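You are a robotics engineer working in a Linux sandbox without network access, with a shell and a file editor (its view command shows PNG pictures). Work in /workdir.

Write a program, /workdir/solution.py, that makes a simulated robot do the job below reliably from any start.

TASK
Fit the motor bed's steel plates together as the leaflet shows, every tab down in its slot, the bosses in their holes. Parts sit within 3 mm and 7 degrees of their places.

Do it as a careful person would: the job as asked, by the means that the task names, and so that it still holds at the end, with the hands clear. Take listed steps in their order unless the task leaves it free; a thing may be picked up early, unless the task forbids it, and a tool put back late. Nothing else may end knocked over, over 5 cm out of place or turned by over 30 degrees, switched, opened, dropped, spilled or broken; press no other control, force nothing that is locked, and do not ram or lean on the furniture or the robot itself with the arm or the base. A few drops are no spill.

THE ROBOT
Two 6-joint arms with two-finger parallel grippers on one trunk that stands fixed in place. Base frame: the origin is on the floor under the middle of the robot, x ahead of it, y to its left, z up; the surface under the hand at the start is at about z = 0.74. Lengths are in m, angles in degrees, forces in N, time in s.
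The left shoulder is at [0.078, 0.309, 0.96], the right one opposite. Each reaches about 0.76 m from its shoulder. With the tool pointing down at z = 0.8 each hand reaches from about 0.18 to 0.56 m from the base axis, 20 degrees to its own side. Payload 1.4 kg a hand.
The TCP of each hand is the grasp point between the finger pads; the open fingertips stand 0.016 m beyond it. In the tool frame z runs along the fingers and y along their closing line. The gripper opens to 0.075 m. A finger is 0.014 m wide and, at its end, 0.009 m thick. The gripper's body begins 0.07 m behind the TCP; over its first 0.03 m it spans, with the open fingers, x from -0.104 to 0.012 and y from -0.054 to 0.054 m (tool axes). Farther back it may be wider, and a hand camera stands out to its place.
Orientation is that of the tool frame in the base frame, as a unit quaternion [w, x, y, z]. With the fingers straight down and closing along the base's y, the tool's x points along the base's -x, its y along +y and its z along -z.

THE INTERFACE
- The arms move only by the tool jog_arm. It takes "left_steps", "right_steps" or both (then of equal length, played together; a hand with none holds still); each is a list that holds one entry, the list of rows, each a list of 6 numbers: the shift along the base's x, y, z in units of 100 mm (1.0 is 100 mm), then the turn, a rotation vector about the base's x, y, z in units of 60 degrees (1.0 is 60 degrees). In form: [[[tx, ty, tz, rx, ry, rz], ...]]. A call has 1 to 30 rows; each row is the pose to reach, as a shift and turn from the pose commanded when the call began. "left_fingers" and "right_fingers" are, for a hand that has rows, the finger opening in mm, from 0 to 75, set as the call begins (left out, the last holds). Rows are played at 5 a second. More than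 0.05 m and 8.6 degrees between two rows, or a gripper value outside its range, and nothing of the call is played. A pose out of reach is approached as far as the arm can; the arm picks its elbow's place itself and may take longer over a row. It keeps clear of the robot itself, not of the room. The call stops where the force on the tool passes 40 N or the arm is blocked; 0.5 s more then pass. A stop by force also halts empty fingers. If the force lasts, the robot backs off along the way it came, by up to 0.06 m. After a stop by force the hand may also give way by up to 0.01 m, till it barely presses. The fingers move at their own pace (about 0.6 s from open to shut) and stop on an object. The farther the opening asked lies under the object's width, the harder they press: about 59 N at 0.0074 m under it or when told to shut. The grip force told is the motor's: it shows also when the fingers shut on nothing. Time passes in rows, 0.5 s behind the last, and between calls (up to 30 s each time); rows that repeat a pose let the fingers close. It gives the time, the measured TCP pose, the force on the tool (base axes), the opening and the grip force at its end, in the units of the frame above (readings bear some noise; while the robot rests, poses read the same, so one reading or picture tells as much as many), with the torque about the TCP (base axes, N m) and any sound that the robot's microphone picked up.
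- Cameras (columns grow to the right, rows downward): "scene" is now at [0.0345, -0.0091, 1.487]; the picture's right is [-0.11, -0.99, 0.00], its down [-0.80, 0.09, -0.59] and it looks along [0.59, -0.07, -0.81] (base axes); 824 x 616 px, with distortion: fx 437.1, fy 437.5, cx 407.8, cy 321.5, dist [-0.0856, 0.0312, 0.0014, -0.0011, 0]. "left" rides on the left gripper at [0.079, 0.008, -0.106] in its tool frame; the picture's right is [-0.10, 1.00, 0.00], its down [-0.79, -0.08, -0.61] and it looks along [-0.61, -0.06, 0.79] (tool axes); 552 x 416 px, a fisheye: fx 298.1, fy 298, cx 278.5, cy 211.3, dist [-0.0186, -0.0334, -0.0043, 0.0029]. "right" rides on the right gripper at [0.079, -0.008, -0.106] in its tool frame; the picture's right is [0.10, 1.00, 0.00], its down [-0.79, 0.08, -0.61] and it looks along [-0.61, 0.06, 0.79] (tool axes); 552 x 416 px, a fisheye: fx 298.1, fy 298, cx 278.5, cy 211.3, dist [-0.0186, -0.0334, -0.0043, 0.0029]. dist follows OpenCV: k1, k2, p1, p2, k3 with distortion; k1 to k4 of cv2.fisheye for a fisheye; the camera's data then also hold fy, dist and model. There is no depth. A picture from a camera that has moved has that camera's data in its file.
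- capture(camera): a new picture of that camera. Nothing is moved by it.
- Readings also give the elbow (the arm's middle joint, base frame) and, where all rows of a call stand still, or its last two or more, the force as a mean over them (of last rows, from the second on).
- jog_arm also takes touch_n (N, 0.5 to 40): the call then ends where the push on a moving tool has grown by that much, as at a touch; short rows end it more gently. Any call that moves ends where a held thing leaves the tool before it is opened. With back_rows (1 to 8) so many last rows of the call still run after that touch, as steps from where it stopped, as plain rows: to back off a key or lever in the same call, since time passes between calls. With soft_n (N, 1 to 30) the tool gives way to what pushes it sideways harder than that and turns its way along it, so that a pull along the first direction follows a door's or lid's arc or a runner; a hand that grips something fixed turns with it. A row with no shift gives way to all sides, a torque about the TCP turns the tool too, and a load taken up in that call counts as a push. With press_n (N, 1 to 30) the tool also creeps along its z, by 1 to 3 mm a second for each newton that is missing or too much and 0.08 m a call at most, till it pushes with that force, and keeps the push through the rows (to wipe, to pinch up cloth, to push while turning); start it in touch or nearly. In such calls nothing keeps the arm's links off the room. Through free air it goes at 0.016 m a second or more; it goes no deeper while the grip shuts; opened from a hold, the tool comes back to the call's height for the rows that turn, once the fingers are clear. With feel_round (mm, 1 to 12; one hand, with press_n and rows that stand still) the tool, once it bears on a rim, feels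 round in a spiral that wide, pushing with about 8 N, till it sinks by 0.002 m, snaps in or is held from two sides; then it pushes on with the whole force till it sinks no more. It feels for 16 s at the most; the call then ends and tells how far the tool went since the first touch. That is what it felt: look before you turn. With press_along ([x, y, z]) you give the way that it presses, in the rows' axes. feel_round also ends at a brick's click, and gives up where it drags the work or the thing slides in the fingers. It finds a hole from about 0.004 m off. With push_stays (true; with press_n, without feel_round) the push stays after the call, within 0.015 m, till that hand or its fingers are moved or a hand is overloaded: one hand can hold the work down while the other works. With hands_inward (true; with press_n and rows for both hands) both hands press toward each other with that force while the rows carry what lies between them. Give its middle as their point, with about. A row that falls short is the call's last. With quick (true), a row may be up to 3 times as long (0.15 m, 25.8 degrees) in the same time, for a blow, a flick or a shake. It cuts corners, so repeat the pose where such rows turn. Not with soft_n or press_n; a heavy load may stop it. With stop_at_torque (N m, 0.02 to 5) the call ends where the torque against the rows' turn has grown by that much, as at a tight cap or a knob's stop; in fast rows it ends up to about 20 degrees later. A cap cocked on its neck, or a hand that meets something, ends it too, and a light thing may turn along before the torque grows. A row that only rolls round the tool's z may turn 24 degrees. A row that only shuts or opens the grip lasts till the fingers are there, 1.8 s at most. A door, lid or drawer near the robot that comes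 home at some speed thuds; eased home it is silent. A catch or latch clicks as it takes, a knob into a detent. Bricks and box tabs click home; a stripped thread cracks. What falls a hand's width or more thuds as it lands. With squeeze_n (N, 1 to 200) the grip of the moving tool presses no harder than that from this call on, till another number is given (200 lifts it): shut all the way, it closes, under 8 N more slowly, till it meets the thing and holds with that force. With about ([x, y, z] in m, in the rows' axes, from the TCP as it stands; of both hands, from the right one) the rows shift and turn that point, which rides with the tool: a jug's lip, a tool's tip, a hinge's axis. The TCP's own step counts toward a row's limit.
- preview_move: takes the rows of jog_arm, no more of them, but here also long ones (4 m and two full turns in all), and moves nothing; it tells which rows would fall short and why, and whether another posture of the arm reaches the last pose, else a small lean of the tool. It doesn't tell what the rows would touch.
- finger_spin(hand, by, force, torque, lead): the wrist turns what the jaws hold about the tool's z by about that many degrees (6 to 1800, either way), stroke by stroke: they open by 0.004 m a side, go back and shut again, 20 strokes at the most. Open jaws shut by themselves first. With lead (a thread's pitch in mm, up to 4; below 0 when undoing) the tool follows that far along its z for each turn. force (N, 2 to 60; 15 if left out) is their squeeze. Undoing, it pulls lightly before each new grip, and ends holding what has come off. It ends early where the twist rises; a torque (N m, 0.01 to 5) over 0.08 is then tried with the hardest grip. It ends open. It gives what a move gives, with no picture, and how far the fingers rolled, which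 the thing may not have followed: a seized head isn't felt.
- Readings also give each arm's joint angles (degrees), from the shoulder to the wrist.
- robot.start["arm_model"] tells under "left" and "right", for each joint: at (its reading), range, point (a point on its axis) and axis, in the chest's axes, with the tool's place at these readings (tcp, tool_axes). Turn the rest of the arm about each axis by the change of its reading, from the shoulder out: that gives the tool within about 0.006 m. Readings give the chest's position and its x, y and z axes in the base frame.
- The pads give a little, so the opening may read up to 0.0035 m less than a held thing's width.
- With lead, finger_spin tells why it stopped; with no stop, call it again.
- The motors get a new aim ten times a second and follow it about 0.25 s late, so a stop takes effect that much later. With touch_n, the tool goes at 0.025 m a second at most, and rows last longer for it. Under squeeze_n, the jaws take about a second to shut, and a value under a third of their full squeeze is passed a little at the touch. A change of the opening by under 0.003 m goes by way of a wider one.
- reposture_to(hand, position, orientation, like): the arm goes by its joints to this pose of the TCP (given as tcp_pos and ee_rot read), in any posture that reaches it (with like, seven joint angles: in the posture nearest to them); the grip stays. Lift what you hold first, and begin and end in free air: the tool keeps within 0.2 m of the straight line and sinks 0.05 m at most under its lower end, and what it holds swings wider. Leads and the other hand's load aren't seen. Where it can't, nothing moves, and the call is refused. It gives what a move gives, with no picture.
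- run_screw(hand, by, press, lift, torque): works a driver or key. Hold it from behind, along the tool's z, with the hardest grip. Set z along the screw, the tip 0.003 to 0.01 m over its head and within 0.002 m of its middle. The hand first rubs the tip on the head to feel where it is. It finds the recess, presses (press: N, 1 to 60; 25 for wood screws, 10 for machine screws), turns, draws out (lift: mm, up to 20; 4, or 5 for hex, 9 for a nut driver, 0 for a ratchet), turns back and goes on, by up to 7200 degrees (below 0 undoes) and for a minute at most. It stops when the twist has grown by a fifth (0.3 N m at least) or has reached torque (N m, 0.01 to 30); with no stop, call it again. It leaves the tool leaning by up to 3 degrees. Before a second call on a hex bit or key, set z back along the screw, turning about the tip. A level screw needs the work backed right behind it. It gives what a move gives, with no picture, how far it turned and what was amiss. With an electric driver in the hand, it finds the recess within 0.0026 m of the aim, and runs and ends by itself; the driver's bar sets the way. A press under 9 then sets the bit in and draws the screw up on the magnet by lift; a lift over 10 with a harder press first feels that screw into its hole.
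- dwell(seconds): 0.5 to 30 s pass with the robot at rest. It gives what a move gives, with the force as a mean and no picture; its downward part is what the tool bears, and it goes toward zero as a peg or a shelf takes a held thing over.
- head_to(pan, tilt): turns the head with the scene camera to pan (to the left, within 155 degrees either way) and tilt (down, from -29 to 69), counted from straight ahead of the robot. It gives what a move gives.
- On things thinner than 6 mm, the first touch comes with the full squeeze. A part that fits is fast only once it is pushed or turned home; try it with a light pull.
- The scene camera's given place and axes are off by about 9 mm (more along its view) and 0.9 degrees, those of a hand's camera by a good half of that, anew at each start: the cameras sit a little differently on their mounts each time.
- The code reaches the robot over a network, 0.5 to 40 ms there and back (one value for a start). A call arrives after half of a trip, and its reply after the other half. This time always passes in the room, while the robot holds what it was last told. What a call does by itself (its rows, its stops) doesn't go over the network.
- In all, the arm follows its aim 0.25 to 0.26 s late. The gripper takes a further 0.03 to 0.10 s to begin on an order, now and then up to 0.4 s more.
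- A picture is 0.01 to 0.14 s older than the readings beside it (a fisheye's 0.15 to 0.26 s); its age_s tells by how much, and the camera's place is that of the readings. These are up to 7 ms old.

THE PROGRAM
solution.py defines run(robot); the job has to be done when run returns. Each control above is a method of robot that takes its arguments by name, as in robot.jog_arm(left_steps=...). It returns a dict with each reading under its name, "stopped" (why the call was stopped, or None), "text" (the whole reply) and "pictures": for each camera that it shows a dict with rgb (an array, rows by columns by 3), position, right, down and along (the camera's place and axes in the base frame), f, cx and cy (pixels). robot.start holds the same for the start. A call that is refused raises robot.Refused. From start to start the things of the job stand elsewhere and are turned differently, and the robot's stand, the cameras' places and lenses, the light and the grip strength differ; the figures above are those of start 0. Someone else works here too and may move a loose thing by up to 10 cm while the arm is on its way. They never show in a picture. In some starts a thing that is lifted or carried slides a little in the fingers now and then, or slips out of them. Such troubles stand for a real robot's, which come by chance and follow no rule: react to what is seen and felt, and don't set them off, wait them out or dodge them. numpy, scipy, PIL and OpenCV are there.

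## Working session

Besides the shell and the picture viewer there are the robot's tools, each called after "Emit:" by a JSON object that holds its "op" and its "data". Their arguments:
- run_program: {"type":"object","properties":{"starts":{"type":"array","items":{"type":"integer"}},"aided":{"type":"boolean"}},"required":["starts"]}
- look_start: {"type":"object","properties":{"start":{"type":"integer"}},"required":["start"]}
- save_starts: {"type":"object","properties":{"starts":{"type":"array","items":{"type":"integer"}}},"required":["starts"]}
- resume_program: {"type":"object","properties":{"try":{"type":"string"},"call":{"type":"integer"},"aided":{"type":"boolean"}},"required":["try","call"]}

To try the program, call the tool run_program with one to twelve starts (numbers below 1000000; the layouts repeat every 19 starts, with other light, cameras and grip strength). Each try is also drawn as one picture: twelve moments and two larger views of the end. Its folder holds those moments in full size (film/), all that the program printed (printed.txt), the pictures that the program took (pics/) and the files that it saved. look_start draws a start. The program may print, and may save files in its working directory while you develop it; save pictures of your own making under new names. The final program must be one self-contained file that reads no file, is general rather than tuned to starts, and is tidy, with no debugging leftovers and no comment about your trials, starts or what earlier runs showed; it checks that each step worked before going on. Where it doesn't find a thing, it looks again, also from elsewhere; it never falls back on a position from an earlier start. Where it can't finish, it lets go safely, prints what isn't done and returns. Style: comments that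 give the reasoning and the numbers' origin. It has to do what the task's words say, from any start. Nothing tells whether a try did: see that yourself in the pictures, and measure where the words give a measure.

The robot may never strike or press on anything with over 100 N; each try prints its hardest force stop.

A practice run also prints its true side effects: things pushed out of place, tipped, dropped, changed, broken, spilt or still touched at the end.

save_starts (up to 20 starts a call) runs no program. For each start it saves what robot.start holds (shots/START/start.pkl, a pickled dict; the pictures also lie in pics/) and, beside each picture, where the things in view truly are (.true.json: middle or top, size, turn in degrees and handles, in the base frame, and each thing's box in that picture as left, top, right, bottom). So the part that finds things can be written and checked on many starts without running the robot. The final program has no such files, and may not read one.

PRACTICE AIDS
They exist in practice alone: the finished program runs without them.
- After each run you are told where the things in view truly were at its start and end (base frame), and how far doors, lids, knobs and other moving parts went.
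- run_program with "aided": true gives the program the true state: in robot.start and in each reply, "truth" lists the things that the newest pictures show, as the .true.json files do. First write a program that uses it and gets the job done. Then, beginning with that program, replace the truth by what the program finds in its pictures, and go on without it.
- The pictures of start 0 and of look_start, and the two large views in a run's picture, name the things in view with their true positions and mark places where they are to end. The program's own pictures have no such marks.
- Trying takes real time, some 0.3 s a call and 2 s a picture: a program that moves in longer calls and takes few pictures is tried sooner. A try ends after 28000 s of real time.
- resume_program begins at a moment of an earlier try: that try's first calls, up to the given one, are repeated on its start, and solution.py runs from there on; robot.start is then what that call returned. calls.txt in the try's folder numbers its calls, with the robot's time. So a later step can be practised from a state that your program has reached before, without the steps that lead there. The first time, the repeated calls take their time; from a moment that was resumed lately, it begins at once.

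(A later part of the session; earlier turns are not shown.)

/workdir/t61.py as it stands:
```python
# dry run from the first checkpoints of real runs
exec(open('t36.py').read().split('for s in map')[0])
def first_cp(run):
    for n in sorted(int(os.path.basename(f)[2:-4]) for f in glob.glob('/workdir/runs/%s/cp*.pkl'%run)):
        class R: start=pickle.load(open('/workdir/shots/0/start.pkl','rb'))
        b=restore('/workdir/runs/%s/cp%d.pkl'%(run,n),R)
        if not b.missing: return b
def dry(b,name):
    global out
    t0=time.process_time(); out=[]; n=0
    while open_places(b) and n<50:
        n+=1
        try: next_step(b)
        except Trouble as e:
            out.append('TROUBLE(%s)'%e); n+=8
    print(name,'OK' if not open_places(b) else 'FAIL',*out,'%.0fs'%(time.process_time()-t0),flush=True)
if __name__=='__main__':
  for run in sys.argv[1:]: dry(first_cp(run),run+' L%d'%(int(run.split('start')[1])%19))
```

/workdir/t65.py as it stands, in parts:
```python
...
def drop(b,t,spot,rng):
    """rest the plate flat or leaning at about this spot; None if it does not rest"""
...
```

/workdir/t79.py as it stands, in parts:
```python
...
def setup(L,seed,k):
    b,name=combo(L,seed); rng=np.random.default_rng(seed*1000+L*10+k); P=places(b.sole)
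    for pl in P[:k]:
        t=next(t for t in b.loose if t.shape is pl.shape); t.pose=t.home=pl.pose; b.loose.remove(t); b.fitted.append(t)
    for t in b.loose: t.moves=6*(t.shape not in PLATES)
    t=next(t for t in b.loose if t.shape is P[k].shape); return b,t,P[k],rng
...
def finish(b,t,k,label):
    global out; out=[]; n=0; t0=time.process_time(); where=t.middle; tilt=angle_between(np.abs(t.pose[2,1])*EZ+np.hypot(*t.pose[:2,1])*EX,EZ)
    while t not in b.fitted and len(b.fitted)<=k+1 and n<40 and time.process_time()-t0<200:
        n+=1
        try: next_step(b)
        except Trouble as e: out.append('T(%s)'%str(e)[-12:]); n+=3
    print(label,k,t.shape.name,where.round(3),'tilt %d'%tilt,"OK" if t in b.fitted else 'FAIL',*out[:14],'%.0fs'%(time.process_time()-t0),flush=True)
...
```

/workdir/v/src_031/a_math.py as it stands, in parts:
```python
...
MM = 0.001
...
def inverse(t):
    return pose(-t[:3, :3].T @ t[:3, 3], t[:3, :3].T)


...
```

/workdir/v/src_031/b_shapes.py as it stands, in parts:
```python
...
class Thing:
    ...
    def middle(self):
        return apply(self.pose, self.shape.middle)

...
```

```bash
cd /workdir && cat t89.py && cat t62.py && nproc
```

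```text
_n=__name__; __name__='x'
exec(open('t79.py').read())
show=lambda *a:None
_nudge=nudge
def nudge(b,t,st,length):
    _nudge(b,t,st,length)
    if t.shape in PLATES and Obstacles([o for o in b.things if o is not t],floor=0).clearance([t])>2*MM:
        up=t.pose[:3,1]*np.sign(t.pose[2,1]); m=t.middle; t.pose=about(m,pose(axes=rotation(unit(cross(up,EZ))*np.arccos(min(1,up[2])))))@t.pose; t.pose=shift(z=TABLE-t.probes[:,2].min())@t.pose
if sys.argv[1]=='real':
    b=replay_from('031_start121',353); t=b.missing.pop() if b.missing else [t for t in b.loose if t.shape is EYE][0]
    if t not in b.loose: b.loose.append(t)
    t.balks=0; finish(b,t,len(b.fitted),'121')
    b,views,_=load_case('v/cases/122_296.pkl'); t=b.missing[0]; _t=trace; trace=lambda *a:None; find_missing(b,views,[around_spot(b,np.array([0.3,-0.22]),0.1)]); finish(b,t,len(b.fitted),'122')
else:
  for seed in map(int,sys.argv[1].split(',')):
    for k in map(int,sys.argv[2].split(',')):
      for L in (8,4,14,7,17):
        b,t,place,rng=setup(L,seed,k); f=rng.uniform(0.3,1); spot=t.middle[:2]*(1-f)+place.middle[:2]*f+rng.normal(size=2)*0.06; spot[0]=max(spot[0],b.edge+0.02)
        t.pose=drop(b,t,spot,rng); draw(b,t,'v/drop_%d_%d_%d.png'%(L,seed,k)); finish(b,t,k,'L%d/%d'%(L,seed))
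# dry runs of every layout with the calibrations and frame errors of other runs
exec(open('t61.py').read().split("if __name__")[0])
RUNS=sorted(os.path.basename(d) for d in glob.glob('/workdir/runs/02[3-9]_start*'))
RUNS=[r for r in RUNS if first_cp(r)]
def nominal(L): return [Thing(SH[n],p) for n,p in pickle.load(open('/workdir/v/all%d.pkl'%L,'rb'))]
def err(sole,L):
    o=np.array([0.025,0.015]); c=np.round((sole.pose[:2,3]-o)/0.05)*0.05+o
    return sole.pose@turn(EZ,0 if sole.pose[0,0]>0 else 180)@inverse(pose((c[0],c[1],0.748)))
def combo(L,seed):
    rng=np.random.default_rng(seed*100+L); run=RUNS[rng.integers(len(RUNS))]; b=first_cp(run); E=err(b.sole,int(run.split('start')[1])%19)
    same=[r for r in RUNS if int(r.split('start')[1])%19==L]
    K=nominal(L) if not same or rng.random()<0.3 else first_cp(same[rng.integers(len(same))]).things
    X=E@inverse(err(K[0],L)); K=[Thing(t.shape,X@t.pose) for t in K]
    for t in K:
        if t.shape in (RAIL,BOSS,REST,BLOCK): t.pose=moved(t.pose,rng.normal(size=6)*spreads((0.7,0.7,0.2),(0,0,0.3)))
    b.sole=K[0]; b.fitted=[]; b.loose=[t for t in K if t.shape in PARTS]; b.fixtures=[t for t in K[1:] if t not in b.loose]; b.wall=[t for t in K if t.shape is LEAFLET][0].pose[0,3]+0.04
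    return b,'L%d/%d %s'%(L,seed,run[9:])
if __name__=='__main__':
  for seed in map(int,sys.argv[1].split(',')):
    for L in (map(int,sys.argv[2:]) if sys.argv[2:] else range(19)): dry(*combo(L,seed))
2
```

```bash
cd /workdir && (timeout 500 python3 t62.py 1 2 7 12 > /tmp/t62.txt 2>&1 &) ; cat t79.py; cat src/k_run.py
```

```text
exec(open('t65.py').read().rsplit("def stage",1)[0])
def look_ahead(b): return False
def setup(L,seed,k):
    b,name=combo(L,seed); rng=np.random.default_rng(seed*1000+L*10+k); P=places(b.sole)
    for pl in P[:k]:
        t=next(t for t in b.loose if t.shape is pl.shape); t.pose=t.home=pl.pose; b.loose.remove(t); b.fitted.append(t)
    for t in b.loose: t.moves=6*(t.shape not in PLATES)
    t=next(t for t in b.loose if t.shape is P[k].shape); return b,t,P[k],rng
def draw(b,t,f):
    im=np.full((500,1000,3),255,np.uint8)
    for o in b.things:
        for p in o.probes-t.middle:
            c=(0,0,255) if o is t else (120,120,120)
            if max(abs(p[:2]))<0.12:
                cv2.circle(im,(int(250-p[1]*2000),int(250-p[0]*2000)),1,c,-1); cv2.circle(im,(int(750-p[1]*2000),int(250-p[2]*2000)),1,c,-1)
    cv2.imwrite(f,im)
def finish(b,t,k,label):
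    global out; out=[]; n=0; t0=time.process_time(); where=t.middle; tilt=angle_between(np.abs(t.pose[2,1])*EZ+np.hypot(*t.pose[:2,1])*EX,EZ)
    while t not in b.fitted and len(b.fitted)<=k+1 and n<40 and time.process_time()-t0<200:
        n+=1
        try: next_step(b)
        except Trouble as e: out.append('T(%s)'%str(e)[-12:]); n+=3
    print(label,k,t.shape.name,where.round(3),'tilt %d'%tilt,"OK" if t in b.fitted else 'FAIL',*out[:14],'%.0fs'%(time.process_time()-t0),flush=True)
if __name__=='__main__':
  for seed in map(int,sys.argv[1].split(',')):
    for k in map(int,sys.argv[2].split(',')):
      for L in (8,4,14,6,17):
        b,t,place,rng=setup(L,seed,k); f=rng.uniform(0.3,1); spot=t.middle[:2]*(1-f)+place.middle[:2]*f+rng.normal(size=2)*0.025; spot[0]=max(spot[0],b.edge+0.02)
        t.pose=drop(b,t,spot,rng); draw(b,t,'v/drop_%d_%d_%d.png'%(L,seed,k)); finish(b,t,k,'L%d/%d'%(L,seed))


# --------------------------------------------------------------------------------------
# The job. Each step is chosen from how things stand, so that after any trouble the work simply goes on.
# --------------------------------------------------------------------------------------

def place_for(bench, thing):
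    return next(place for place in open_places(bench) if place.shape is thing.shape)


def on_the_work(bench, thing):
    points = apply(inverse(bench.sole.pose), thing.probes)
    return np.any(np.all(np.abs(points[:, :2]) < SOLE.box[1, :2], 1) & (points[:, 2] > -2 * MM))


def lift_over(bench, thing, picks):
    """Lay a part where it can be taken for its place; whether there was a way to.

    A plate is best stood in a groove, or else passed to the other hand.
    """
    if not picks:
        return False
    place, plan, passing = place_for(bench, thing), None, None
    if thing.shape in PLATES:
        plan = plan_laying(bench, picks, place, [free_grooves(bench, thing)])
        passing = None if plan else plan_passing(bench, picks, place)
    if not plan and not passing:
        plan = plan_laying(bench, picks, place, free_spots(bench, thing))
    if (plan or passing) and not bench.holder(thing):
        take(bench, plan or passing[0])
    if plan:
        put_down(bench, plan.arm, plan.goal)
    elif passing:
        hand_over(bench, *passing)
    return bool(plan or passing)


def slide_over(bench, thing):
    way = plan_drag(bench, thing, place_for(bench, thing)) if thing.shape is RAIL else None
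    stroke = None if way else plan_nudge(bench, thing)
    if way:
        drag(bench, thing, *way)
    elif stroke:
        nudge(bench, thing, *stroke)
    return bool(way or stroke)


def move_over(bench, thing, first=True):
    """Bring a part to a better spot or lie, or first one that hinders that; whether there was a way to."""
    thing.moves += 1
    picks = any_picks(bench, thing, around(bench, thing))
    if picks and picks[0].cost + 4 * thing.balks < 12:
        return lift_over(bench, thing, picks) or slide_over(bench, thing)
    return (first and any(move_over(bench, part, False) for part in hindrances(bench, thing))
            or slide_over(bench, thing) or lift_over(bench, thing, picks))


def lay_down(bench, arm):
    if arm.held.balks > 4 or not lift_over(bench, arm.held, [as_held(arm)]):
        plan = plan_parting(bench, arm)
        if plan is None:
            raise Trouble(f"there is nowhere to lay the {arm.held.shape.name}")
        put_down(bench, arm, plan.goal)


def carry_on(bench, arm):
    """With a part still in the hand: fit it if it is its turn and the grip allows, else lay it down."""
    place, thing, plan = open_places(bench)[0], arm.held, None
    thing.balks += 1
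    cluttered = any(on_the_work(bench, part) for part in bench.loose if part is not thing)
    if thing.shape is place.shape and thing.balks < 3 and not cluttered:
        plan = plan_move([as_held(arm)], place.pose, around(bench, thing), ENTRY[place.shape] + 30 * MM)
    return set_in(bench, arm, plan.goal) if plan else lay_down(bench, arm)


def look_ahead(bench):
    """The ribs will stand in the way of some parts that can be reached now; whether one such was moved."""
    for thing in bench.loose:
        if thing.shape not in PLATES and thing.moves < 6:
            plan = plan_fitting(bench, thing, place_for(bench, thing))
            if (plan is None or plan.cost > 12 + 2 * thing.moves) and move_over(bench, thing):
                return True
            thing.moves = 6
    return False


def hemmed_in(bench, part):
    """Whether it is the fitted parts that keep the hands from this one."""
    bare = copy.copy(bench)
    bare.fitted = []
    return (any(np.linalg.norm(thing.middle - part.middle) < 0.2 for thing in bench.fitted)
            and bool(any_picks(bare, part, around(bare, part)) or plan_nudge(bare, part)))


def make_room(bench, parts):
    """For parts that cannot be got at: move a neighbour, or take the last part off the work again."""
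    beside = [thing for thing in bench.loose if thing not in parts and thing.moves < 9
              and any(thing.nearest(part.probes, 0.04) < (0.04 if part.shape in PLATES or thing.shape not in PLATES else 0.02)
                      for part in parts)]
    if any(move_over(bench, thing) for thing in beside):
        return True
    part = parts[0]
    if (part.penned or part.balks > 1) and hemmed_in(bench, part):
        thing = max(bench.fitted, key=lambda thing: (PARTS.index(thing.shape), -np.linalg.norm(thing.middle - part.middle)))
        thing.home, part.penned, part.balks = None, True, 0
        bench.fitted.remove(thing)
        bench.loose.append(thing)
        return move_over(bench, thing)
    return False


def next_step(bench):
    for arm in bench.arms.values():
        if arm.held and not bench.missing:
            return carry_on(bench, arm)
    if bench.missing:
        return search(bench)
    place = open_places(bench)[0]
    wanted = [thing for thing in bench.loose if thing.shape is place.shape]
    if any(accept(bench, thing, place.pose) for thing in wanted):     # it slipped straight into its place
        return None
    in_the_way = sorted((thing for thing in bench.loose if thing.penned or on_the_work(bench, thing)),
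                        key=lambda thing: -thing.middle[2])
    if len(in_the_way) > 1 or (in_the_way and in_the_way[0] not in wanted):
        wanted = in_the_way
    elif not bench.fitted and look_ahead(bench):
        return None
    else:
        wanted = in_the_way or wanted
        plan = cheapest(plan_fitting(bench, thing, place) for thing in wanted)
        if plan and plan.cost + 4 * plan.thing.balks > 20 and plan.thing.moves < 9 and move_over(bench, plan.thing):
            return None
        if plan:
            take(bench, plan)
            return set_in(bench, plan.arm, plan.goal)
    if not any(move_over(bench, thing) for thing in wanted) and not make_room(bench, wanted):
        wanted[0].balks += 1
        raise Lost(wanted[0], "cannot be taken as it lies")
    return None


def attempt(bench, step):
    """Do one step from clear air; whether it went without trouble."""
    try:
        for arm in bench.arms.values():
            back_off(bench, arm)
        step(bench)
    except Trouble as trouble:
        note(trouble)
        trace('TROUBLE', trouble)  #DEV
        if isinstance(trouble, Lost) and not bench.holder(trouble.thing):
            lose(bench, trouble.thing)
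        return False
    except Exception as fault:    # whatever else goes wrong, the hands must not be left holding a part over the work
        note(f"a step failed: {fault!r}")
        trace('TROUBLE Error', traceback.format_exc())  #DEV
        return False
    return True


def inspect(bench):
    """With the last part in, look the whole work over from both sides."""
    check_fitted(bench, [view for view in look_around(bench, [bench.sole.pose[:2, 3]]) if view.anchored])


def do_job(bench):
    """Go on for up to 90 steps without headway. A trouble counts as four steps, a search in vain as fifteen."""
    steps, fewest = 0, len(open_places(bench))
    while open_places(bench) and steps < 90:
        checkpoint(bench)  #DEV
        penalty = 15 if bench.missing else 4
        steps += 1 if attempt(bench, next_step) else penalty
        if len(open_places(bench)) < fewest:
            steps, fewest = 0, len(open_places(bench))
        if not open_places(bench):
            steps += 15
            attempt(bench, inspect)


def clear_hands(bench):
    for arm in bench.arms.values():
        if arm.held:
            arm.held.balks += 3
            lay_down(bench, arm)
    bench.park(*bench.arms.values())


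def run(robot):
    cv2.setNumThreads(1)
    bench = Bench(robot)
    surveyed = any(attempt(bench, survey) for _ in range(3))
    if surveyed:
        do_job(bench)
    any(attempt(bench, clear_hands) for _ in range(4))
    left = [place.shape.name for place in open_places(bench)] if surveyed else ["all parts"]
    note("Not fitted: " + ", ".join(left) if left else "All 14 parts are in their places.")
```

```bash
cd /workdir && cat src/h_plan.py src/i_handle.py
```

```text
# --------------------------------------------------------------------------------------
# Choosing a hand and a grip that serve both where a part lies and where it is to go.
# --------------------------------------------------------------------------------------

ABOVE = 55 * MM                   # picks and places begin and end this far above
HALF_TURNS = [np.eye(4), turn(EZ, 180)]
# How high above its place a part first meets what it goes into.
ENTRY = {LONG_RIB: 7.4 * MM, MIDDLE_RIB: 56 * MM, END_RIB: 56 * MM, EYE: 7.4 * MM, RAIL: 6.5 * MM, BOSS: 6.5 * MM}


def places(sole):
    """The leaflet's steps 2 to 7: each part's shape and its pose, from the slots in the sole plate."""
    def at(shape, x, y, z=0.0, yaw=0.0):
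        return Thing(shape, sole.pose @ shift(x * MM, y * MM, z * MM) @ turn(EZ, yaw))
    far = np.sign(sole.pose[0, 0])    # the far ones come first, so that the arms need not reach over the near ones
    return ([at(LONG_RIB, x * far, 0, yaw=90) for x in (28, -28)]
            + [at(MIDDLE_RIB, 0, y * far) for y in both_ways(25)]
            + [at(END_RIB, 0, y * far) for y in both_ways(75)]
            + [at(EYE, 0, y * far) for y in both_ways(125)]
            + [at(RAIL, x * far, 0, 59.5, 90) for x in (46, -46)]
            + [at(BOSS, x * far, y, 71) for x in (46, -46) for y in both_ways(50)])


def open_places(bench):
    return [place for place in places(bench.sole)
            if not any(thing.shape is place.shape and np.linalg.norm(thing.middle - place.middle) < 8 * MM
                       for thing in bench.fitted)]


class Grip:
    """The tool's pose in a part's frame, the part's width between the pads, and how little such a grip is liked."""

    def __init__(self, tool, width, cost=0.0):
        self.tool, self.width, self.cost = tool, width, cost


def tips_at(x, z, pitch):
    """The tool's pose with the middle of the pads' ends over x and their lowest corner at z (mm)."""
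    axes = tool_axes(0, pitch)
    corners = np.array([(-7, 0, 16), (7, 0, 16)]) @ axes.T
    return pose((np.array([x, 0, z - corners[:, 2].min()]) - [1, 1, 0] * (axes @ [0, 0, 10])) * MM, axes)


def pads_at(x, z, pitch, beyond=6):
    """The tool's pose with the fingertips reaching `beyond` the point (x, z), all in mm."""
    return pose(np.array([x, 0, z]) * MM, tool_axes(0, pitch)) @ shift(z=(beyond - 16) * MM)


def edge_grips(shape):
    """Across a plate that has fallen flat, from either face: over its height, or over an eye's width."""
    if shape is EYE:
        spans = [(shift(z=z * MM) @ turn(EZ, 90) @ turn(EY, 90), 48, abs(z - 20) / 4) for z in (20, 14, 26)]
        spans.append((shift(z=24.3 * MM) @ turn(EX, 90), 63.4, 2))
    else:
        spans = [(shift(x * MM, 0, (low + high) / 2 * MM) @ turn(EX, 90), high - low, (x / 40) ** 2)
                 for half, low, high in {LONG_RIB: ((0, 0, 56), (45, -7.4, 56), (55, -7.4, 56)),
                                         MIDDLE_RIB: ((0, 0, 56), (46, 0, 62.5)),
                                         END_RIB: ((0, 0, 56), (41, 0, 62.5), (52, -7.4, 62.5))}[shape]
                 for x in {half, -half}]
    return [Grip(frame @ flip @ tips_at(0, -2.2, pitch), width * MM, 3 + cost + (pitch / 50) ** 2)
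            for frame, width, cost in spans for flip in HALF_TURNS for pitch in (-50, -40, -30, -15, 0, 15)]


def grips_for(shape):
    """Grips with the pads flat on the part, which leave it free to go into its place."""
    if shape is EYE:
        return [Grip(tips_at(0, 33, pitch), 5 * MM, (pitch / 50) ** 2) for pitch in range(-60, 21, 10)] + edge_grips(EYE)
    if shape in PLATES:           # over its middle, so that its weight does not twist it out of the pads
        return [Grip(tips_at(x, z, pitch), 5 * MM, (x / 20) ** 2 + (pitch / 50) ** 2 + (z - 29) / 8)
                for pitch in range(-60, 21, 10) for z in (29, 37) for x in (0, -6, -12, -16, 8, -50, 50)]
    if shape is RAIL:             # the tips end level with its underside, which is to lie on the ribs
        return [Grip(tips_at(x, -3, pitch), 34 * MM, (x / 12) ** 2 + (pitch / 35) ** 2)
                for pitch in range(-50, 21, 10) for x in [0] + both_ways(10, 20)]
    return [Grip(tips_at(x, z, pitch), 21.6 * MM, (pitch / 45) ** 2 + (z + 5.5) / 3 + abs(x) / 2)
            for pitch in (0, -15, -30, -40, -50, -56, -62, -67, -72, 20, 33, 38) for z in (-5.5, -1)
            for x in ((0, 3 * np.sign(pitch)) if abs(pitch) > 40 else (0,))]


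def side_grips(shape):
    """On the faces of a plate that has fallen aslant, from any side of its outline."""
    grips, pads = [], grid(3 * MM, 6 * MM, 0, 6 * MM) + [0, 0, 10 * MM]
    for pitch, aside, depth in itertools.product(range(-170, 181, 20), (0, -25, 25), (24, 14)):
        axes = tool_axes(0, pitch)
        line = shape.middle + (axes[:, 0] * aside + np.arange(-110, 111)[:, None] * axes[:, 2]) * MM
        tool = pose(line[np.argmax(shape.distance(line) < 0)] + (depth - 16) * MM * axes[:, 2], axes)
        if np.mean(shape.distance(apply(tool, pads)) < 0) > 0.7 and Obstacles([Thing(shape, np.eye(4))], floor=-1).clearance(
                hand_things(tool, WIDE)[2:]) > 5 * MM:
            grips.append(Grip(tool, 5 * MM, 3 + (np.linalg.norm(tool[:3, 3] - shape.middle) / 0.03) ** 2 + (24 - depth) / 8))
    return grips


@functools.lru_cache(maxsize=None)
def makeshift_grips(shape):
    """Grips that are good enough to bring a part to where it can be taken properly."""
    if shape is RAIL:
        return [Grip(tips_at(x, -3, pitch), 34 * MM, (x / 30) ** 2 + (pitch / 35) ** 2)
                for pitch in range(-50, 21, 10) for x in both_ways(35, 50)]
    if shape is BOSS:             # from any side of one that lies or stands on its head, by its ends, and at arm's length
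        ends = pose((0, 0, -3.25 * MM), np.array([EZ, EX, EY]))
        return ([Grip(pads_at(0, z, pitch, beyond), 21.6 * MM, 4 - beyond / 2 + abs(z) / 4)
                 for pitch in both_ways(*range(66, 171, 8)) + [180] for z, beyond in ((0, 6), (0, 2), (4, 2), (-4, 2), (0, 0))]
                + [Grip(ends @ flip @ turn(EX, skew) @ pads_at(0, 0, pitch, beyond), (22.5 + abs(skew) / 6) * MM,
                        6 - beyond / 2 + (pitch / 45) ** 2 + abs(skew) / 6)
                   for flip in HALF_TURNS for pitch in range(-45, 31, 15) for beyond, skew in ((6, 0), (1, 0), (2, 14), (2, -14))]
                + [Grip(pads_at(0, z, pitch, 2.5), 21.6 * MM, 4 + z / 2 + (pitch / 45) ** 2)
                   for pitch in (-10, -20, -25, *range(-44, -70, -3)) for z in (0, 4)])
    return side_grips(shape) + ([] if shape is EYE else edge_grips(shape))


def look_alikes(shape, place):
    """The poses in which a part looks the same, and the pads can still be about level."""
    yaws = (0, 180)
    if shape is BOSS:
        yaws = [yaw + more for yaw in yaws for more in (0, 14, -14)] if lying(Thing(shape, place)) else range(0, 360, 15)
    return place @ np.array([turn(EZ, yaw) for yaw in yaws])


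def tidy_pose(thing):
    """Of the poses that look the same, the one that the grips are made for."""
    if thing.shape is RAIL and thing.pose[2, 2] < 0:
        thing.pose = thing.pose @ turn(EX, 180)
    if thing.shape is BOSS and thing.home is None:        # with its y level
        thing.pose = thing.pose @ turn(EZ, heading(thing.pose[2, :2]))


def upward(tool):
    """The way up on which the pads stay in their planes."""
    return unit(EZ - tool[..., 2, 1:2] * tool[..., :3, 1])


def above(tool, by):
    raised = tool.copy()
    raised[..., :3, 3] += upward(tool) * by
    return raised


def strain(room):
    """The cost of working so many degrees from a joint's limit."""
    return (np.maximum(0, 25 - room) / 12) ** 2 - room / 1000


def best_end(arm, poses, grip, opening, obstacles, rise, limit=np.inf):
    """Of the part's poses, the one at which the arm stays farthest from its limits and from other things, and the cost."""
    tools = poses @ grip.tool
    if tools[:, 2, 2].min() > -0.25:
        return np.inf, None
    tools = np.array([above(tools, z) for z in (3 * MM, rise / 2, rise)])        # the tips may just touch below
    room = np.minimum(leeway(arm.rough_angles(tools[0])), leeway(arm.rough_angles(tools[2])))
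    costs = np.where((room > 1) & (tools[0, :, 2, 2] < -0.25), strain(room) + 8 * tools[0, :, 2, 1] ** 2, np.inf)
    hopeful, best = np.flatnonzero(costs < limit), None
    low = tools[0, hopeful]
    costs[hopeful[obstacles.bury(hand_probes(opening) @ low[:, :3, :3].swapaxes(1, 2) + low[:, None, :3, 3])]] = np.inf
    for i in np.argsort(costs):
        if not costs[i] < limit - 0.1:
            break
        gap = 10 * MM
        for tool in tools[:, i]:
            gap = obstacles.clearance(hand_things(tool, opening), gap) if gap > 0.5 * MM else gap
        if gap > 0.5 * MM and tools[0, i, 0, 3] < 0.42:   # near the robot; when the hand presses, its command lies 12 mm lower
            gap = min(gap, *(own_gap(arm.hand, arm.rough_angles(tool)) - 2 * MM
                             for tool in (shift(z=-15 * MM) @ tools[0, i], tools[1, i], tools[2, i])))
        cost = costs[i] + ((10 - gap / MM) / 5) ** 2 + 4 * max(0, 1.5 - gap / MM)
        if gap > 0.5 * MM and cost < limit:
            limit, best = cost, poses[i]
    return (np.inf, None) if best is None else (limit, best)


class Plan:
    """The arm takes the part, posed as `start`, with the fingers `spare` wider than it, and sets it down at `goal`."""

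    def __init__(self, cost, arm, grip, thing, start, spare, goal=None):
        self.cost, self.arm, self.grip, self.thing, self.start, self.spare, self.goal = cost, arm, grip, thing, start, spare, goal


def as_held(arm):
    """A plan that begins with the part in the hand."""
    return Plan(0.0, arm, Grip(inverse(arm.grip), arm.opening), arm.held, None, 0.0)


def cheapest(plans):
    return min((plan for plan in plans if plan), key=lambda plan: plan.cost, default=None)


def around(bench, part, at_its_turn=False):
    """What is in the way of handling this part, now or once the parts that come before it are in their places."""
    earlier = PARTS[:PARTS.index(part.shape)] if at_its_turn else ()
    things = [thing for thing in bench.things if thing is not part and (thing.shape not in earlier or thing in bench.fitted)]
    return Obstacles(things + [place for place in open_places(bench) if place.shape in earlier], bench.wall)


def lift_height(shape):
    return max(ABOVE, ENTRY[shape] + 12 * MM)


def plan_picks(bench, thing, grips, obstacles):
    """The ways to take hold of the part, best first."""
    tidy_pose(thing)
    plans, starts = [], look_alikes(thing.shape, thing.pose)
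    beside = [other for other in obstacles.things if not thing.overlaps([other])]     # an overlap is only an error of sight

    @functools.lru_cache(maxsize=None)
    def pinned(*way):             # whether something lies on it, when it is lifted this way
        return any(Thing(thing.shape, pose(np.array(way) * z * MM) @ thing.pose).overlaps(beside) for z in (5, 10, 15, 25))
    for grip, arm in itertools.product(sorted(grips, key=lambda grip: grip.cost), bench.arms.values()):
        worst = min([plan.cost for plan in plans], default=np.inf) + (3 if thing.shape is BOSS and thing.pose[2, 2] > 0.7 else 10)
        for spare, more in ((16 * MM, 0), (8 * MM, 1.5)) if grip.cost < worst else ():
            spare = min(spare, WIDE - grip.width)
            cost, start = best_end(arm, starts, grip, grip.width + spare, obstacles, lift_height(thing.shape), worst - grip.cost)
            if start is not None and not pinned(*np.round(upward(start @ grip.tool), 2)):
                # What has been tried on this part, and did not end well, is tried again only for want of better.
                more += 2 * sum(hand == arm.hand and np.allclose(tool, grip.tool) for hand, tool in thing.tried)
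                plans.append(Plan(grip.cost + cost + more, arm, grip, thing, start, spare))
                break
    return sorted(plans, key=lambda plan: plan.cost)


def any_picks(bench, thing, obstacles):
    return plan_picks(bench, thing, grips_for(thing.shape) + makeshift_grips(thing.shape), obstacles)


def hindrances(bench, thing):
    """The fewest rails and bosses without which the part could be taken up with ease."""
    movable = [part for part in bench.loose if part is not thing and part.shape not in PLATES and part.moves < 9]
    picks = any_picks(bench, thing, Obstacles([other for other in bench.things if other not in movable + [thing]], bench.wall))

    def hit_by(pick):
        tools = [above(pick.start @ pick.grip.tool, z) for z in (3 * MM, ABOVE / 2, ABOVE)]
        movers = [mover for tool in tools for mover in hand_things(tool, pick.grip.width + pick.spare)]
        movers += [Thing(thing.shape, shift(z=z) @ thing.pose) for z in (8 * MM, 16 * MM)]
        return [part for part in movable if Obstacles([part], floor=0).clearance(movers) < 3 * MM]
    return min((hit_by(pick) for pick in picks[:8] if pick.cost < 10), key=len, default=[])


def plan_move(picks, goal, obstacles, rise=ABOVE):
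    """The best of the picks for bringing the part to this pose; None if none will do."""
    best = None
    for pick in picks:
        limit = (best.cost if best else np.inf) - pick.cost
        if limit > 0.2:
            opening = min(pick.grip.width + 10 * MM, WIDE)
            cost, end = best_end(pick.arm, look_alikes(pick.thing.shape, goal), pick.grip, opening, obstacles, rise, limit)
            if end is not None:
                best = Plan(pick.cost + cost, pick.arm, pick.grip, pick.thing, pick.start, pick.spare, end)
    return best


def plan_fitting(bench, part, place, lying_at=None):
    """The best way to take the part, at its turn, from where it lies or would lie straight into its place."""
    obstacles = around(bench, part, True)
    picks = plan_picks(bench, part if lying_at is None else Thing(part.shape, lying_at), grips_for(part.shape), obstacles)
    return plan_move(picks, place.pose, obstacles, ENTRY[part.shape] + 32 * MM)


def open_spots(bench):
    """Spots on the bench with the way to them from the nearer shoulder, the handiest first."""
    spots = grid(0.03, 0.21, 0.57) + [bench.edge + 0.2, 0]
    ways = [spot - SHOULDER[HANDS[int(spot[1] < 0)]][:2] for spot in spots]
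    return sorted(((abs(np.linalg.norm(way) - 0.4) + 0.2 * abs(spot[1]), *spot, heading(way)) for spot, way in zip(spots, ways)))


def with_room(bench, thing, poses, room):
    """Those of the poses at which the part has this much room about it."""
    obstacles = Obstacles([other for other in bench.things if other is not thing], bench.wall - 0.05, floor=0)
    for place in poses:
        there = Thing(thing.shape, place)
        if there.probes[:, 0].min() > bench.edge and obstacles.clearance([there], room) >= room:
            yield place


def free_grooves(bench, thing):
    """The poses in which a plate could stand in one of the stands."""
    grooves = [stand.pose @ standing(thing.shape, *spot.pose[:2, 3] / MM).pose
               for stand in bench.fixtures for spot in STANDS.get(stand.shape, []) if thing.shape in PLATES]
    parts = Obstacles([other for other in bench.things if other.shape in PARTS and other is not thing])
    return [place for place in grooves if parts.clearance([Thing(thing.shape, place)]) > 6 * MM]


def free_spots(bench, thing):
    """For each way that the part may lie on the bench, the poses where it and the fingers have room, the handiest first."""
    def spots(roll, pitch, swings=range(-150, 181, 30), spin=0):
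        rated = sorted((cost + abs(swing) / 1500, x, y, yaw + swing) for cost, x, y, yaw in open_spots(bench) for swing in swings)
        lie = resting(thing.shape, roll, pitch, 0, [0], spin)[0]
        return with_room(bench, thing, (shift(x, y) @ turn(EZ, yaw) @ lie for _, x, y, yaw in rated), 26 * MM)
    if thing.shape in PLATES:     # held by its faces, it can only be leant on its lowest edge and left to lie down
        return [spots(90, 0), spots(40, 0, spin=np.arctan2(-thing.pose[2, 0], thing.pose[2, 2]) / DEG)]
    if thing.shape is RAIL:
        return [spots(0, 0, (0, -30, 30, -60, 60, 90))]
    # A boss taken from its head can hardly be turned by 90 degrees; but set down 25 short of that, it tips onto its side.
    return [spots(0, 0, [0]), spots(0, -90), spots(0, -115), spots(0, 180, [0])]


def plan_onward(bench, thing, place, spot):
    """The next move from that spot: into the part's place, but for a flat eye into a groove and for a flat rib just up."""
    if thing.shape not in PLATES or abs(spot[2, 2]) > 0.7:
        return plan_fitting(bench, thing, place, spot)
    obstacles = around(bench, thing)
    picks = plan_picks(bench, Thing(thing.shape, spot), edge_grips(thing.shape), obstacles)
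    if thing.shape is EYE:
        return cheapest(plan_move(picks, groove, obstacles) for groove in free_grooves(bench, thing))
    return cheapest(picks)


def plan_laying(bench, picks, place, choices):
    """The best of the picks for laying the part at one of the choices of spots, if possible one from which it can go on."""
    thing, fallback = picks[0].thing, None
    obstacles = around(bench, thing)
    for spots in choices:
        tries = 0
        for spot in itertools.islice(spots, 40 if thing.shape is BOSS else 100):
            plan = plan_move(picks, spot, obstacles)
            if plan and plan.cost < picks[0].cost + 12:
                onward = plan_onward(bench, thing, place, plan.goal)
                if onward and onward.cost < 12:
                    return plan
                fallback, tries = fallback or plan, tries + 1
                if tries == (30 if abs(spot[2, 2]) < 0.7 else 8):
                    break
    return fallback


def plan_parting(bench, arm):
    """The last resort for a held part: anywhere in the open, just as it hangs in the hand."""
    def lowered(x, y, axes):
        tool = pose((x, y, 0), axes)
        lowest = min(thing.probes[:, 2].min() for thing in hand_things(tool, WIDE) + [Thing(arm.held.shape, tool @ arm.grip)])
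        return shift(z=TABLE + 3 * MM - lowest) @ tool @ arm.grip
    for room in (50 * MM, 20 * MM):
        poses = (lowered(x, y, tool_axes(yaw, pitch)) for _, x, y, yaw in open_spots(bench) for pitch in (0, -25))
        plans = (plan_move([as_held(arm)], place, around(bench, arm.held)) for place in with_room(bench, arm.held, poses, room))
        plan = next(filter(None, plans), None)
        if plan:
            return plan
    return None


@functools.lru_cache(maxsize=None)
def meeting_poses(arm):
    """Poses of the tool over the middle of the bench, leaning to one side and well within the arm's range, and their costs."""
    options = np.array(list(itertools.product((0.33, 0.41), (-0.09, 0, 0.09), (0.88, 0.93), range(-150, 151, 15),
                                              range(-45, 31, 15), both_ways(30, 45, 60))))
    tools = np.array([pose(option[:3], tool_axes(*option[3:])) for option in options])
    room = np.minimum(*(leeway(arm.rough_angles(tools @ shift(z=back))) for back in (0, -ABOVE)))
    good = (room > 10) & (tools[:, 2, 2] < -0.35)
    return tools[good], (strain(room) + 20 * (options[:, 2] - 0.88) + (options[:, 5] / 60) ** 2)[good]


def plan_passing(bench, picks, home):
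    """The best of the picks for holding a plate out to the other hand, and how that hand takes it by its faces."""
    thing = picks[0].thing
    others = [other for other in bench.things if other is not thing]
    faces = sorted((grip for grip in grips_for(thing.shape) if grip.width < 6 * MM), key=lambda grip: grip.cost)
    goals, room_there = [home.pose] + free_grooves(bench, thing), around(bench, thing)

    @functools.lru_cache(maxsize=None)
    def leads_on(arm, grip):
        return any(plan_move([Plan(0, arm, grip, thing, None, 0)], goal, room_there) for goal in goals)
    # A grip from which the plate can be set down comes first; with any other it has to be passed once more.
    for direct, pick in itertools.product((True, False), picks[:12]):
        giver, taker, wide = pick.arm, bench.arms[other(pick.arm.hand)], min(pick.grip.width + 12 * MM, WIDE)
        first = Obstacles([], floor=-1, arm=hand_things(pick.grip.tool, wide))
        seconds = [(grip, flip) for grip in faces for flip in HALF_TURNS
                   if first.clearance(hand_things(flip @ grip.tool, 21 * MM), 3 * MM) >= 3 * MM
                   and leads_on(taker, grip) == direct]
        rated, (tools, costs) = [], meeting_poses(giver)
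        for grip, flip in seconds[:24]:
            poses = tools @ (inverse(pick.grip.tool) @ flip)
            room = leeway(taker.rough_angles(poses @ grip.tool))
            total = np.where((room > 10) & ((poses @ grip.tool)[:, 2, 2] < -0.5), costs + grip.cost + strain(room), np.inf)
            rated += [(total[i], tools[i], grip, poses[i]) for i in np.argsort(total)[:10] if total[i] < np.inf]
        for cost, tool, grip, place in sorted(rated, key=lambda entry: entry[0])[:60]:
            angles = giver.rough_angles(tool)
            obstacles = Obstacles(others, bench.wall, arm=giver.things(angles, wide))
            approach = [taker.rough_angles(above(place @ grip.tool, z)) for z in (0, ABOVE / 2, ABOVE)]
            if (Obstacles(others).clearance([Thing(thing.shape, place)]) > 15 * MM
                    and bench.clearance(giver, angles, Obstacles(others), wide) > 15 * MM
                    and all(leeway(at) > 5 and bench.clearance(taker, at, obstacles, 21 * MM) > 2 * MM for at in approach)):
                offer = Plan(pick.cost, giver, pick.grip, thing, pick.start, pick.spare, tool @ inverse(pick.grip.tool))
                return offer, Plan(cost, taker, grip, thing, place, 16 * MM)
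    return None


# --------------------------------------------------------------------------------------
# Taking parts up and putting them down.
# --------------------------------------------------------------------------------------

def check_on(bench, arm, thing, search=12 * MM, turns=(0,)):
    """Find a resting part again with this hand's camera; how far it was from where it was believed to be."""
    before, view = thing.probes, bench.look(arm.hand)
    # The rest and the block are light; a part that is slid, or falls, takes them along.
    beside = [base for base in bench.fixtures if base.shape in (REST, BLOCK) and base.nearest(before, 0.04) < 0.04]
    shifted = [follow_base(bench, base, [view], 6 * MM) for base in beside]
    result = find_near(bench, [view], thing, search, turns)
    if not result.good or len(turns) > 1 or search > 20 * MM: show('check', [view], [thing], bench.things)  #DEV
    if thing.shape is BOSS and result.support < 0.62:      # it may have tipped or rolled
        match, boss = boss_at([view], thing.middle[:2], [t for t in bench.things if t is not thing], max(search, 21 * MM), 6)
        if boss: trace('other lie?', match, boss.middle, boss.pose[:3, 2]); show('lie', [view], [boss], [t for t in bench.things if t is not thing])  #DEV
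        if match > max(result.support + 0.06, CONVINCING):
            thing.pose = boss.pose
            return np.inf
    if not result.good:
        raise Lost(thing)
    return np.inf if any(shifted) else np.linalg.norm(thing.probes - before, axis=1).max()


def holds(arm, width):
    """The pads give, so the opening reads up to 3.5 mm too small; on a 5 mm plate it reads about 4.3 mm."""
    return max(2 * MM, width - 4.5 * MM) < arm.opening < width + 2 * MM


def close_on(bench, plan):
    """Look at the part from just above, come down and shut the fingers on it."""
    arm, grip, thing = plan.arm, plan.grip, plan.thing
    trace('TAKE', thing.shape.name, arm.hand, plan.cost, grip.width / MM, to_six(inverse(pose(axes=DOWN)) @ grip.tool) * UNITS)  #DEV
    thing.pose = plan.start
    thing.balks += 1
    bench.travel(arm, arm.angles_for(above(thing.pose @ grip.tool, ABOVE)), fingers=grip.width + plan.spare)
    if check_on(bench, arm, thing) > 10 * MM and not bench.holder(thing):
        thing.balks -= 1
        raise Trouble(f"the {thing.shape.name} is not quite where it was")
    thing.tried.append((arm.hand, grip.tool))
    target = thing.pose @ grip.tool
    arm.glide(above(target, ABOVE - 12 * MM), 6 * MM)
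    arm.learn_lag(0.5)
    arm.glide(target, 8 * MM)
    trace('miss', difference(arm.tool, target) * UNITS)  #DEV
    if np.linalg.norm(difference(arm.tool, target)[:3]) > 3 * MM:
        trim = arm.trim
        arm.learn_lag(0.6)
        arm.follow([arm.goal] * 2)
        if difference(arm.tool, target)[2] > 4.5 * MM:
            arm.trim = trim
            raise Lost(thing, "or something beside it is in the way of the fingers")
    # The pads centre the part; it can be off only along them.
    slip = to_six(inverse(arm.tool) @ target) * [1, 0, 1, 0, 1, 0]
    trace('miss', difference(arm.tool, target) * UNITS)  #DEV
    arm.follow([arm.goal] * 3, fingers=0)
    trace('width', arm.opening / MM)  #DEV
    if not holds(arm, grip.width):
        arm.follow([arm.goal] * 3, fingers=grip.width + plan.spare)
        raise Lost(thing, "did not come between the fingers as it should")
    arm.held, arm.grip, thing.balks, thing.penned = thing, from_six(slip) @ inverse(grip.tool), 0, False
    return target


def take(bench, plan):
    bench.park(bench.arms[other(plan.arm.hand)])
    target = close_on(bench, plan)
    plan.thing.likely = [plan.thing.pose]
    plan.arm.glide(above(target, lift_height(plan.thing.shape)), 6 * MM)


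def let_go(arm):
    """Take the strain out of the arm first, or it would spring against the part as the fingers open. The tool's pose."""
    here = arm.angles
    arm.follow([here] * 6, bear=0, shake=[1.4, 1.4, 1.2, 1, 0, 0])
    thing, arm.held = arm.held, None
    thing.pose, thing.balks = arm.tool @ arm.grip, 0
    arm.follow([here] * 3, fingers=min(arm.opening + 11 * MM, WIDE), shake=[0] * 3)
    trace('let go, spring', difference(arm.tool, arm.tool_at(here)) * UNITS)  #DEV
    return arm.tool_at(here)


def hand_over(bench, offer, plan):
    giver, taker = offer.arm, plan.arm
    trace('PASS', offer.thing.shape.name, offer.goal[:3, 3], offer.goal[2, :3])  #DEV
    bench.park(taker)
    tool = offer.goal @ inverse(giver.grip)
    bench.travel(giver, giver.angles_for(tool))
    giver.steady(tool, 2 * MM)
    close_on(bench, plan)
    taker.follow([taker.goal] * 2)        # it takes up the weight
    giver.glide(let_go(giver) @ shift(z=-ABOVE), 6 * MM)
    taker.check_hold()
    bench.park(giver)


def put_down(bench, arm, goal):
    thing, tool = arm.held, goal @ inverse(arm.grip)
    trace('PUT', thing.shape.name, goal[:3, 3], goal[2, :3])  #DEV
    bench.travel(arm, arm.angles_for(above(tool, ABOVE)))
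    thing.likely.insert(0, goal)
    if thing.shape in PLATES:     # the grooves are 8 mm wide
        arm.steady(above(tool, 24 * MM), MM)
    else:
        arm.glide(above(tool, 8 * MM), 8 * MM)
        arm.learn_lag(0.5)
    arm.glide(above(tool, -5 * MM), 2 * MM)
    arm.glide(above(let_go(arm), ABOVE), 6 * MM)
    thing.pose = pose([*thing.pose[:2, 3], goal[2, 3]], goal[:3, :3])
    check_on(bench, arm, thing)


def back_off(bench, arm):
    """After a stop, straight up into free air."""
    if not arm.aim_known:
        arm.renew_aim()
    for _ in range(2):
        if bench.clearance(arm, arm.angles, bench.obstacles(arm)) < 10 * MM and arm.tool[2, 3] < TALLEST + 0.08:
            arm.glide(above(arm.tool, 40 * MM), 5 * MM)
```

```bash
cd /workdir && cat t36.py; sed -n 1,200p t65.py; cat t61.py | head -60
```

```text
# dry run of the whole job's planning: take/put_down/drag/set_in just teleport
exec(open('t30.py').read().split('if __name__')[0])
def d(p): return '%s%s%d:%.0f'%(p.thing.shape.name[-4].upper(),p.arm.hand[0],-round(np.arctan2(p.grip.tool[0,2],-p.grip.tool[2,2])/DEG),p.cost)
def take(b,p):
    p.thing.pose=p.start; p.arm.held=p.thing; p.arm.grip=inverse(p.grip.tool); p.thing.tried.append((p.arm.hand,p.grip.tool))
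    if p.thing.shape not in PLATES or p.cost>4: out.append(d(p))
def put_down(b,arm,goal): t=arm.held; t.pose=goal; arm.held=None; out[-1]+='>%.2f,%.2f%s'%(*goal[:2,3],'L'*int(lying(t)))
def set_in(b,arm,home):
    t=arm.held; t.pose=home; arm.held=None; assert accept(b,t,home)
    if len(b.fitted) in (1,8): out.append('|')
def drag(b,t,pointer,path): t.pose=trailing(path[:11][-1]); out.append('DRAG%s%d/%d'%(pointer.arm.hand[0],pointer.spin,len(path)))
def nudge(b,t,st,length): step=st.way*(length-st.idle); t.pose=pose(step)@t.pose; out.append('NUDGE%s%d f%d %s'%(st.pointer.arm.hand[0],st.pointer.spin,st.force,step.round(3)))
for s in map(int,sys.argv[1:]):
    b=fake_bench(s); t0=time.process_time(); out=[]
    try:
        for n in range(40):
            if open_places(b): next_step(b)
    except Trouble as e: out.append('FAIL %s %s'%(e,[(t.middle.round(2),int(lying(t))) for t in b.loose]))
    print(s,*out,'%.0fs'%(time.process_time()-t0),flush=True)
# dry runs with one plate fallen at a random point of its way
exec(open('t62.py').read().rsplit("if __na"+"me__",1)[0])
def hand_over(b,offer,plan):
    t=offer.thing; offer.arm.held=None; t.pose=plan.start; plan.arm.held=t; plan.arm.grip=inverse(plan.grip.tool); out.append('PASS'+d(plan))
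def search(b): raise Trouble('search')
def drop(b,t,spot,rng):
    """rest the plate flat or leaning at about this spot; None if it does not rest"""
    others=[o for o in b.things if o is not t]; ob=Obstacles(others)
    yaw=rng.uniform(0,360); best=None
    for roll in range(60,121,6):
        for pitch in range(-18,19,6):
            P=resting(t.shape,roll,pitch,0,[yaw])[0]; P=shift(*(spot-apply(P,t.shape.middle)[:2]))@P
            z=0.09
            while z>0:
                c=ob.clearance([Thing(t.shape,shift(z=z)@P)])
                if c<0.6*MM: break
                z-=max(c*0.9,0.5*MM)
            P=shift(z=max(z,0))@P; h=apply(P,t.shape.middle)[2]
            if best is None or h<best[0]: best=(h,P)
    return best[1]
def stage(L,seed,k):
    b,name=combo(L,seed); rng=np.random.default_rng(seed*1000+L*10+k); global out; out=[]; n=0
    while len(b.fitted)<k or look_ahead(b) and not b.fitted:
        n+=1
        try: next_step(b)
        except Trouble: pass
        if n>30: return
    place=open_places(b)[0]; plan=cheapest(plan_fitting(b,t,place) for t in b.loose if t.shape is place.shape); t=plan.thing
    f=rng.uniform(0,1); spot=t.middle[:2]*(1-f)+place.middle[:2]*f+rng.normal(size=2)*0.025; spot[0]=max(spot[0],b.edge+0.02)
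    t.pose=drop(b,t,spot,rng); where=t.middle; tilt=angle_between(np.abs(t.pose[2,1])*EZ+np.hypot(*t.pose[:2,1])*EX,EZ); out=[]; n=0; t0=time.process_time()
    while len(b.fitted)<=k and n<30:
        n+=1
        try: next_step(b)
        except Trouble as e:
            out.append('TROUBLE(%s)'%e); n+=8
    print(name,k,t.shape.name,'f%.2f'%f,where.round(3),'tilt %d'%tilt,'OK' if len(b.fitted)>k else 'FAIL',*out,'%.0fs'%(time.process_time()-t0),flush=True)
if __name__=='__main__':
  if len(sys.argv)==4: stage(*map(int,sys.argv[1:]))
  else:
    for seed in map(int,sys.argv[1].split(',')):
      for L in (8,4,14,6,17):
        for k in range(8): stage(L,seed,k)
# dry run from the first checkpoints of real runs
exec(open('t36.py').read().split('for s in map')[0])
def first_cp(run):
    for n in sorted(int(os.path.basename(f)[2:-4]) for f in glob.glob('/workdir/runs/%s/cp*.pkl'%run)):
        class R: start=pickle.load(open('/workdir/shots/0/start.pkl','rb'))
        b=restore('/workdir/runs/%s/cp%d.pkl'%(run,n),R)
        if not b.missing: return b
def dry(b,name):
    global out
    t0=time.process_time(); out=[]; n=0
    while open_places(b) and n<50:
        n+=1
        try: next_step(b)
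        except Trouble as e:
            out.append('TROUBLE(%s)'%e); n+=8
    print(name,'OK' if not open_places(b) else 'FAIL',*out,'%.0fs'%(time.process_time()-t0),flush=True)
if __name__=='__main__':
  for run in sys.argv[1:]: dry(first_cp(run),run+' L%d'%(int(run.split('start')[1])%19))
```

```bash
cd /workdir && cat > t90.py <<'E'
_n=__name__; __name__='x'
exec(open('t89.py').read().split("if sys.argv[1]")[0])
def d(p): return '%s%s w%d:%.0f'%(p.thing.shape.name[-4].upper(),p.arm.hand[0],p.grip.width/MM,p.cost)
def take(b,p):
    p.thing.pose=p.start; p.arm.held=p.thing; p.arm.grip=inverse(p.grip.tool); p.thing.tried.append((p.arm.hand,p.grip.tool)); out.append(d(p))
def put_down(b,arm,goal): t=arm.held; t.pose=goal; arm.held=None; out.append('>%s z%s y%s'%(t.middle.round(3),goal[2,2].round(2),goal[2,1].round(2)))
for a in sys.argv[1:]:
        L,seed,k=map(int,a.split(','))
        b,t,place,rng=setup(L,seed,k); f=rng.uniform(0.3,1); spot=t.middle[:2]*(1-f)+place.middle[:2]*f+rng.normal(size=2)*0.06; spot[0]=max(spot[0],b.edge+0.02)
        t.pose=drop(b,t,spot,rng); finish(b,t,k,'L%d/%d'%(L,seed))
E
timeout 400 python3 t90.py 4,1,7 7,1,6; cat /tmp/t62.txt
```

```text
L4/1 7 lifting eye [0.44 0.11 0.81] tilt 13 FAIL  l w48:7 >[0.42 0.28 0.78] z1.0 y0.0 DRAGr45/7 Rl w34:2 >[0.37 0.57 0.74] z1.0 y0.0 Br w21:0 >[ 0.46 -0.36  0.75] z1.0 y0.0 Br w21:0 >[ 0.43 -0.45  0.75] z1.0 y0.0 DRAGr-45/31 Rr w34:5 >[ 0.4  -0.51  0.74] z1.0 y0.0 T(n as it lies) T(n as it lies) 52s
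L7/1 6 lifting eye [ 0.54 -0.28  0.81] tilt 30 FAIL Rr w34:7 >[ 0.51 -0.48  0.74] z1.0 y0.0 T(n as it lies) T(n as it lies)  l w5:1 >[0.46 0.22 0.78] z1.0 y0.0 Bl w21:6 >[0.42 0.48 0.75] z1.0 y0.0 Bl w21:1 >[ 0.45 -0.18  0.75] z1.0 y0.0 Br w21:-0 >[ 0.45 -0.18  0.75] z1.0 y0.0 Br w21:-0 >[ 0.45 -0.18  0.75] z1.0 y0.0 43s
L2/1 60 OK Rr-50:6>0.44,-0.45 Rr-10:4>0.38,-0.57 NUDGEl-90 f3 [-0.04 -0.09 -0.  ] | | Rr-30:4 Rr-10:3 Br-30:1 Br-50:2 Br-50:2 Br-56:11 15s
L7/1 28 OK Br-30:1>0.45,-0.18 Rr-30:3>0.51,-0.48 DRAGl-45/20 DRAGl-45/10 Bl-90:6>0.42,0.48L NUDGEr90 f5 [-0.08  0.    0.  ] | | Rr-40:4 Rl-40:5 Br-30:1 Bl-40:1 Br-50:2 Bl38:5 32s
L12/1 39 OK Bl-15:0>0.40,0.15 Rr0:3>0.43,-0.48 Br90:4>0.34,0.15L | | Rl-40:3 Rr-10:3 Br-15:1 Bl0:1 Br-30:1 Br-67:7 28s
```

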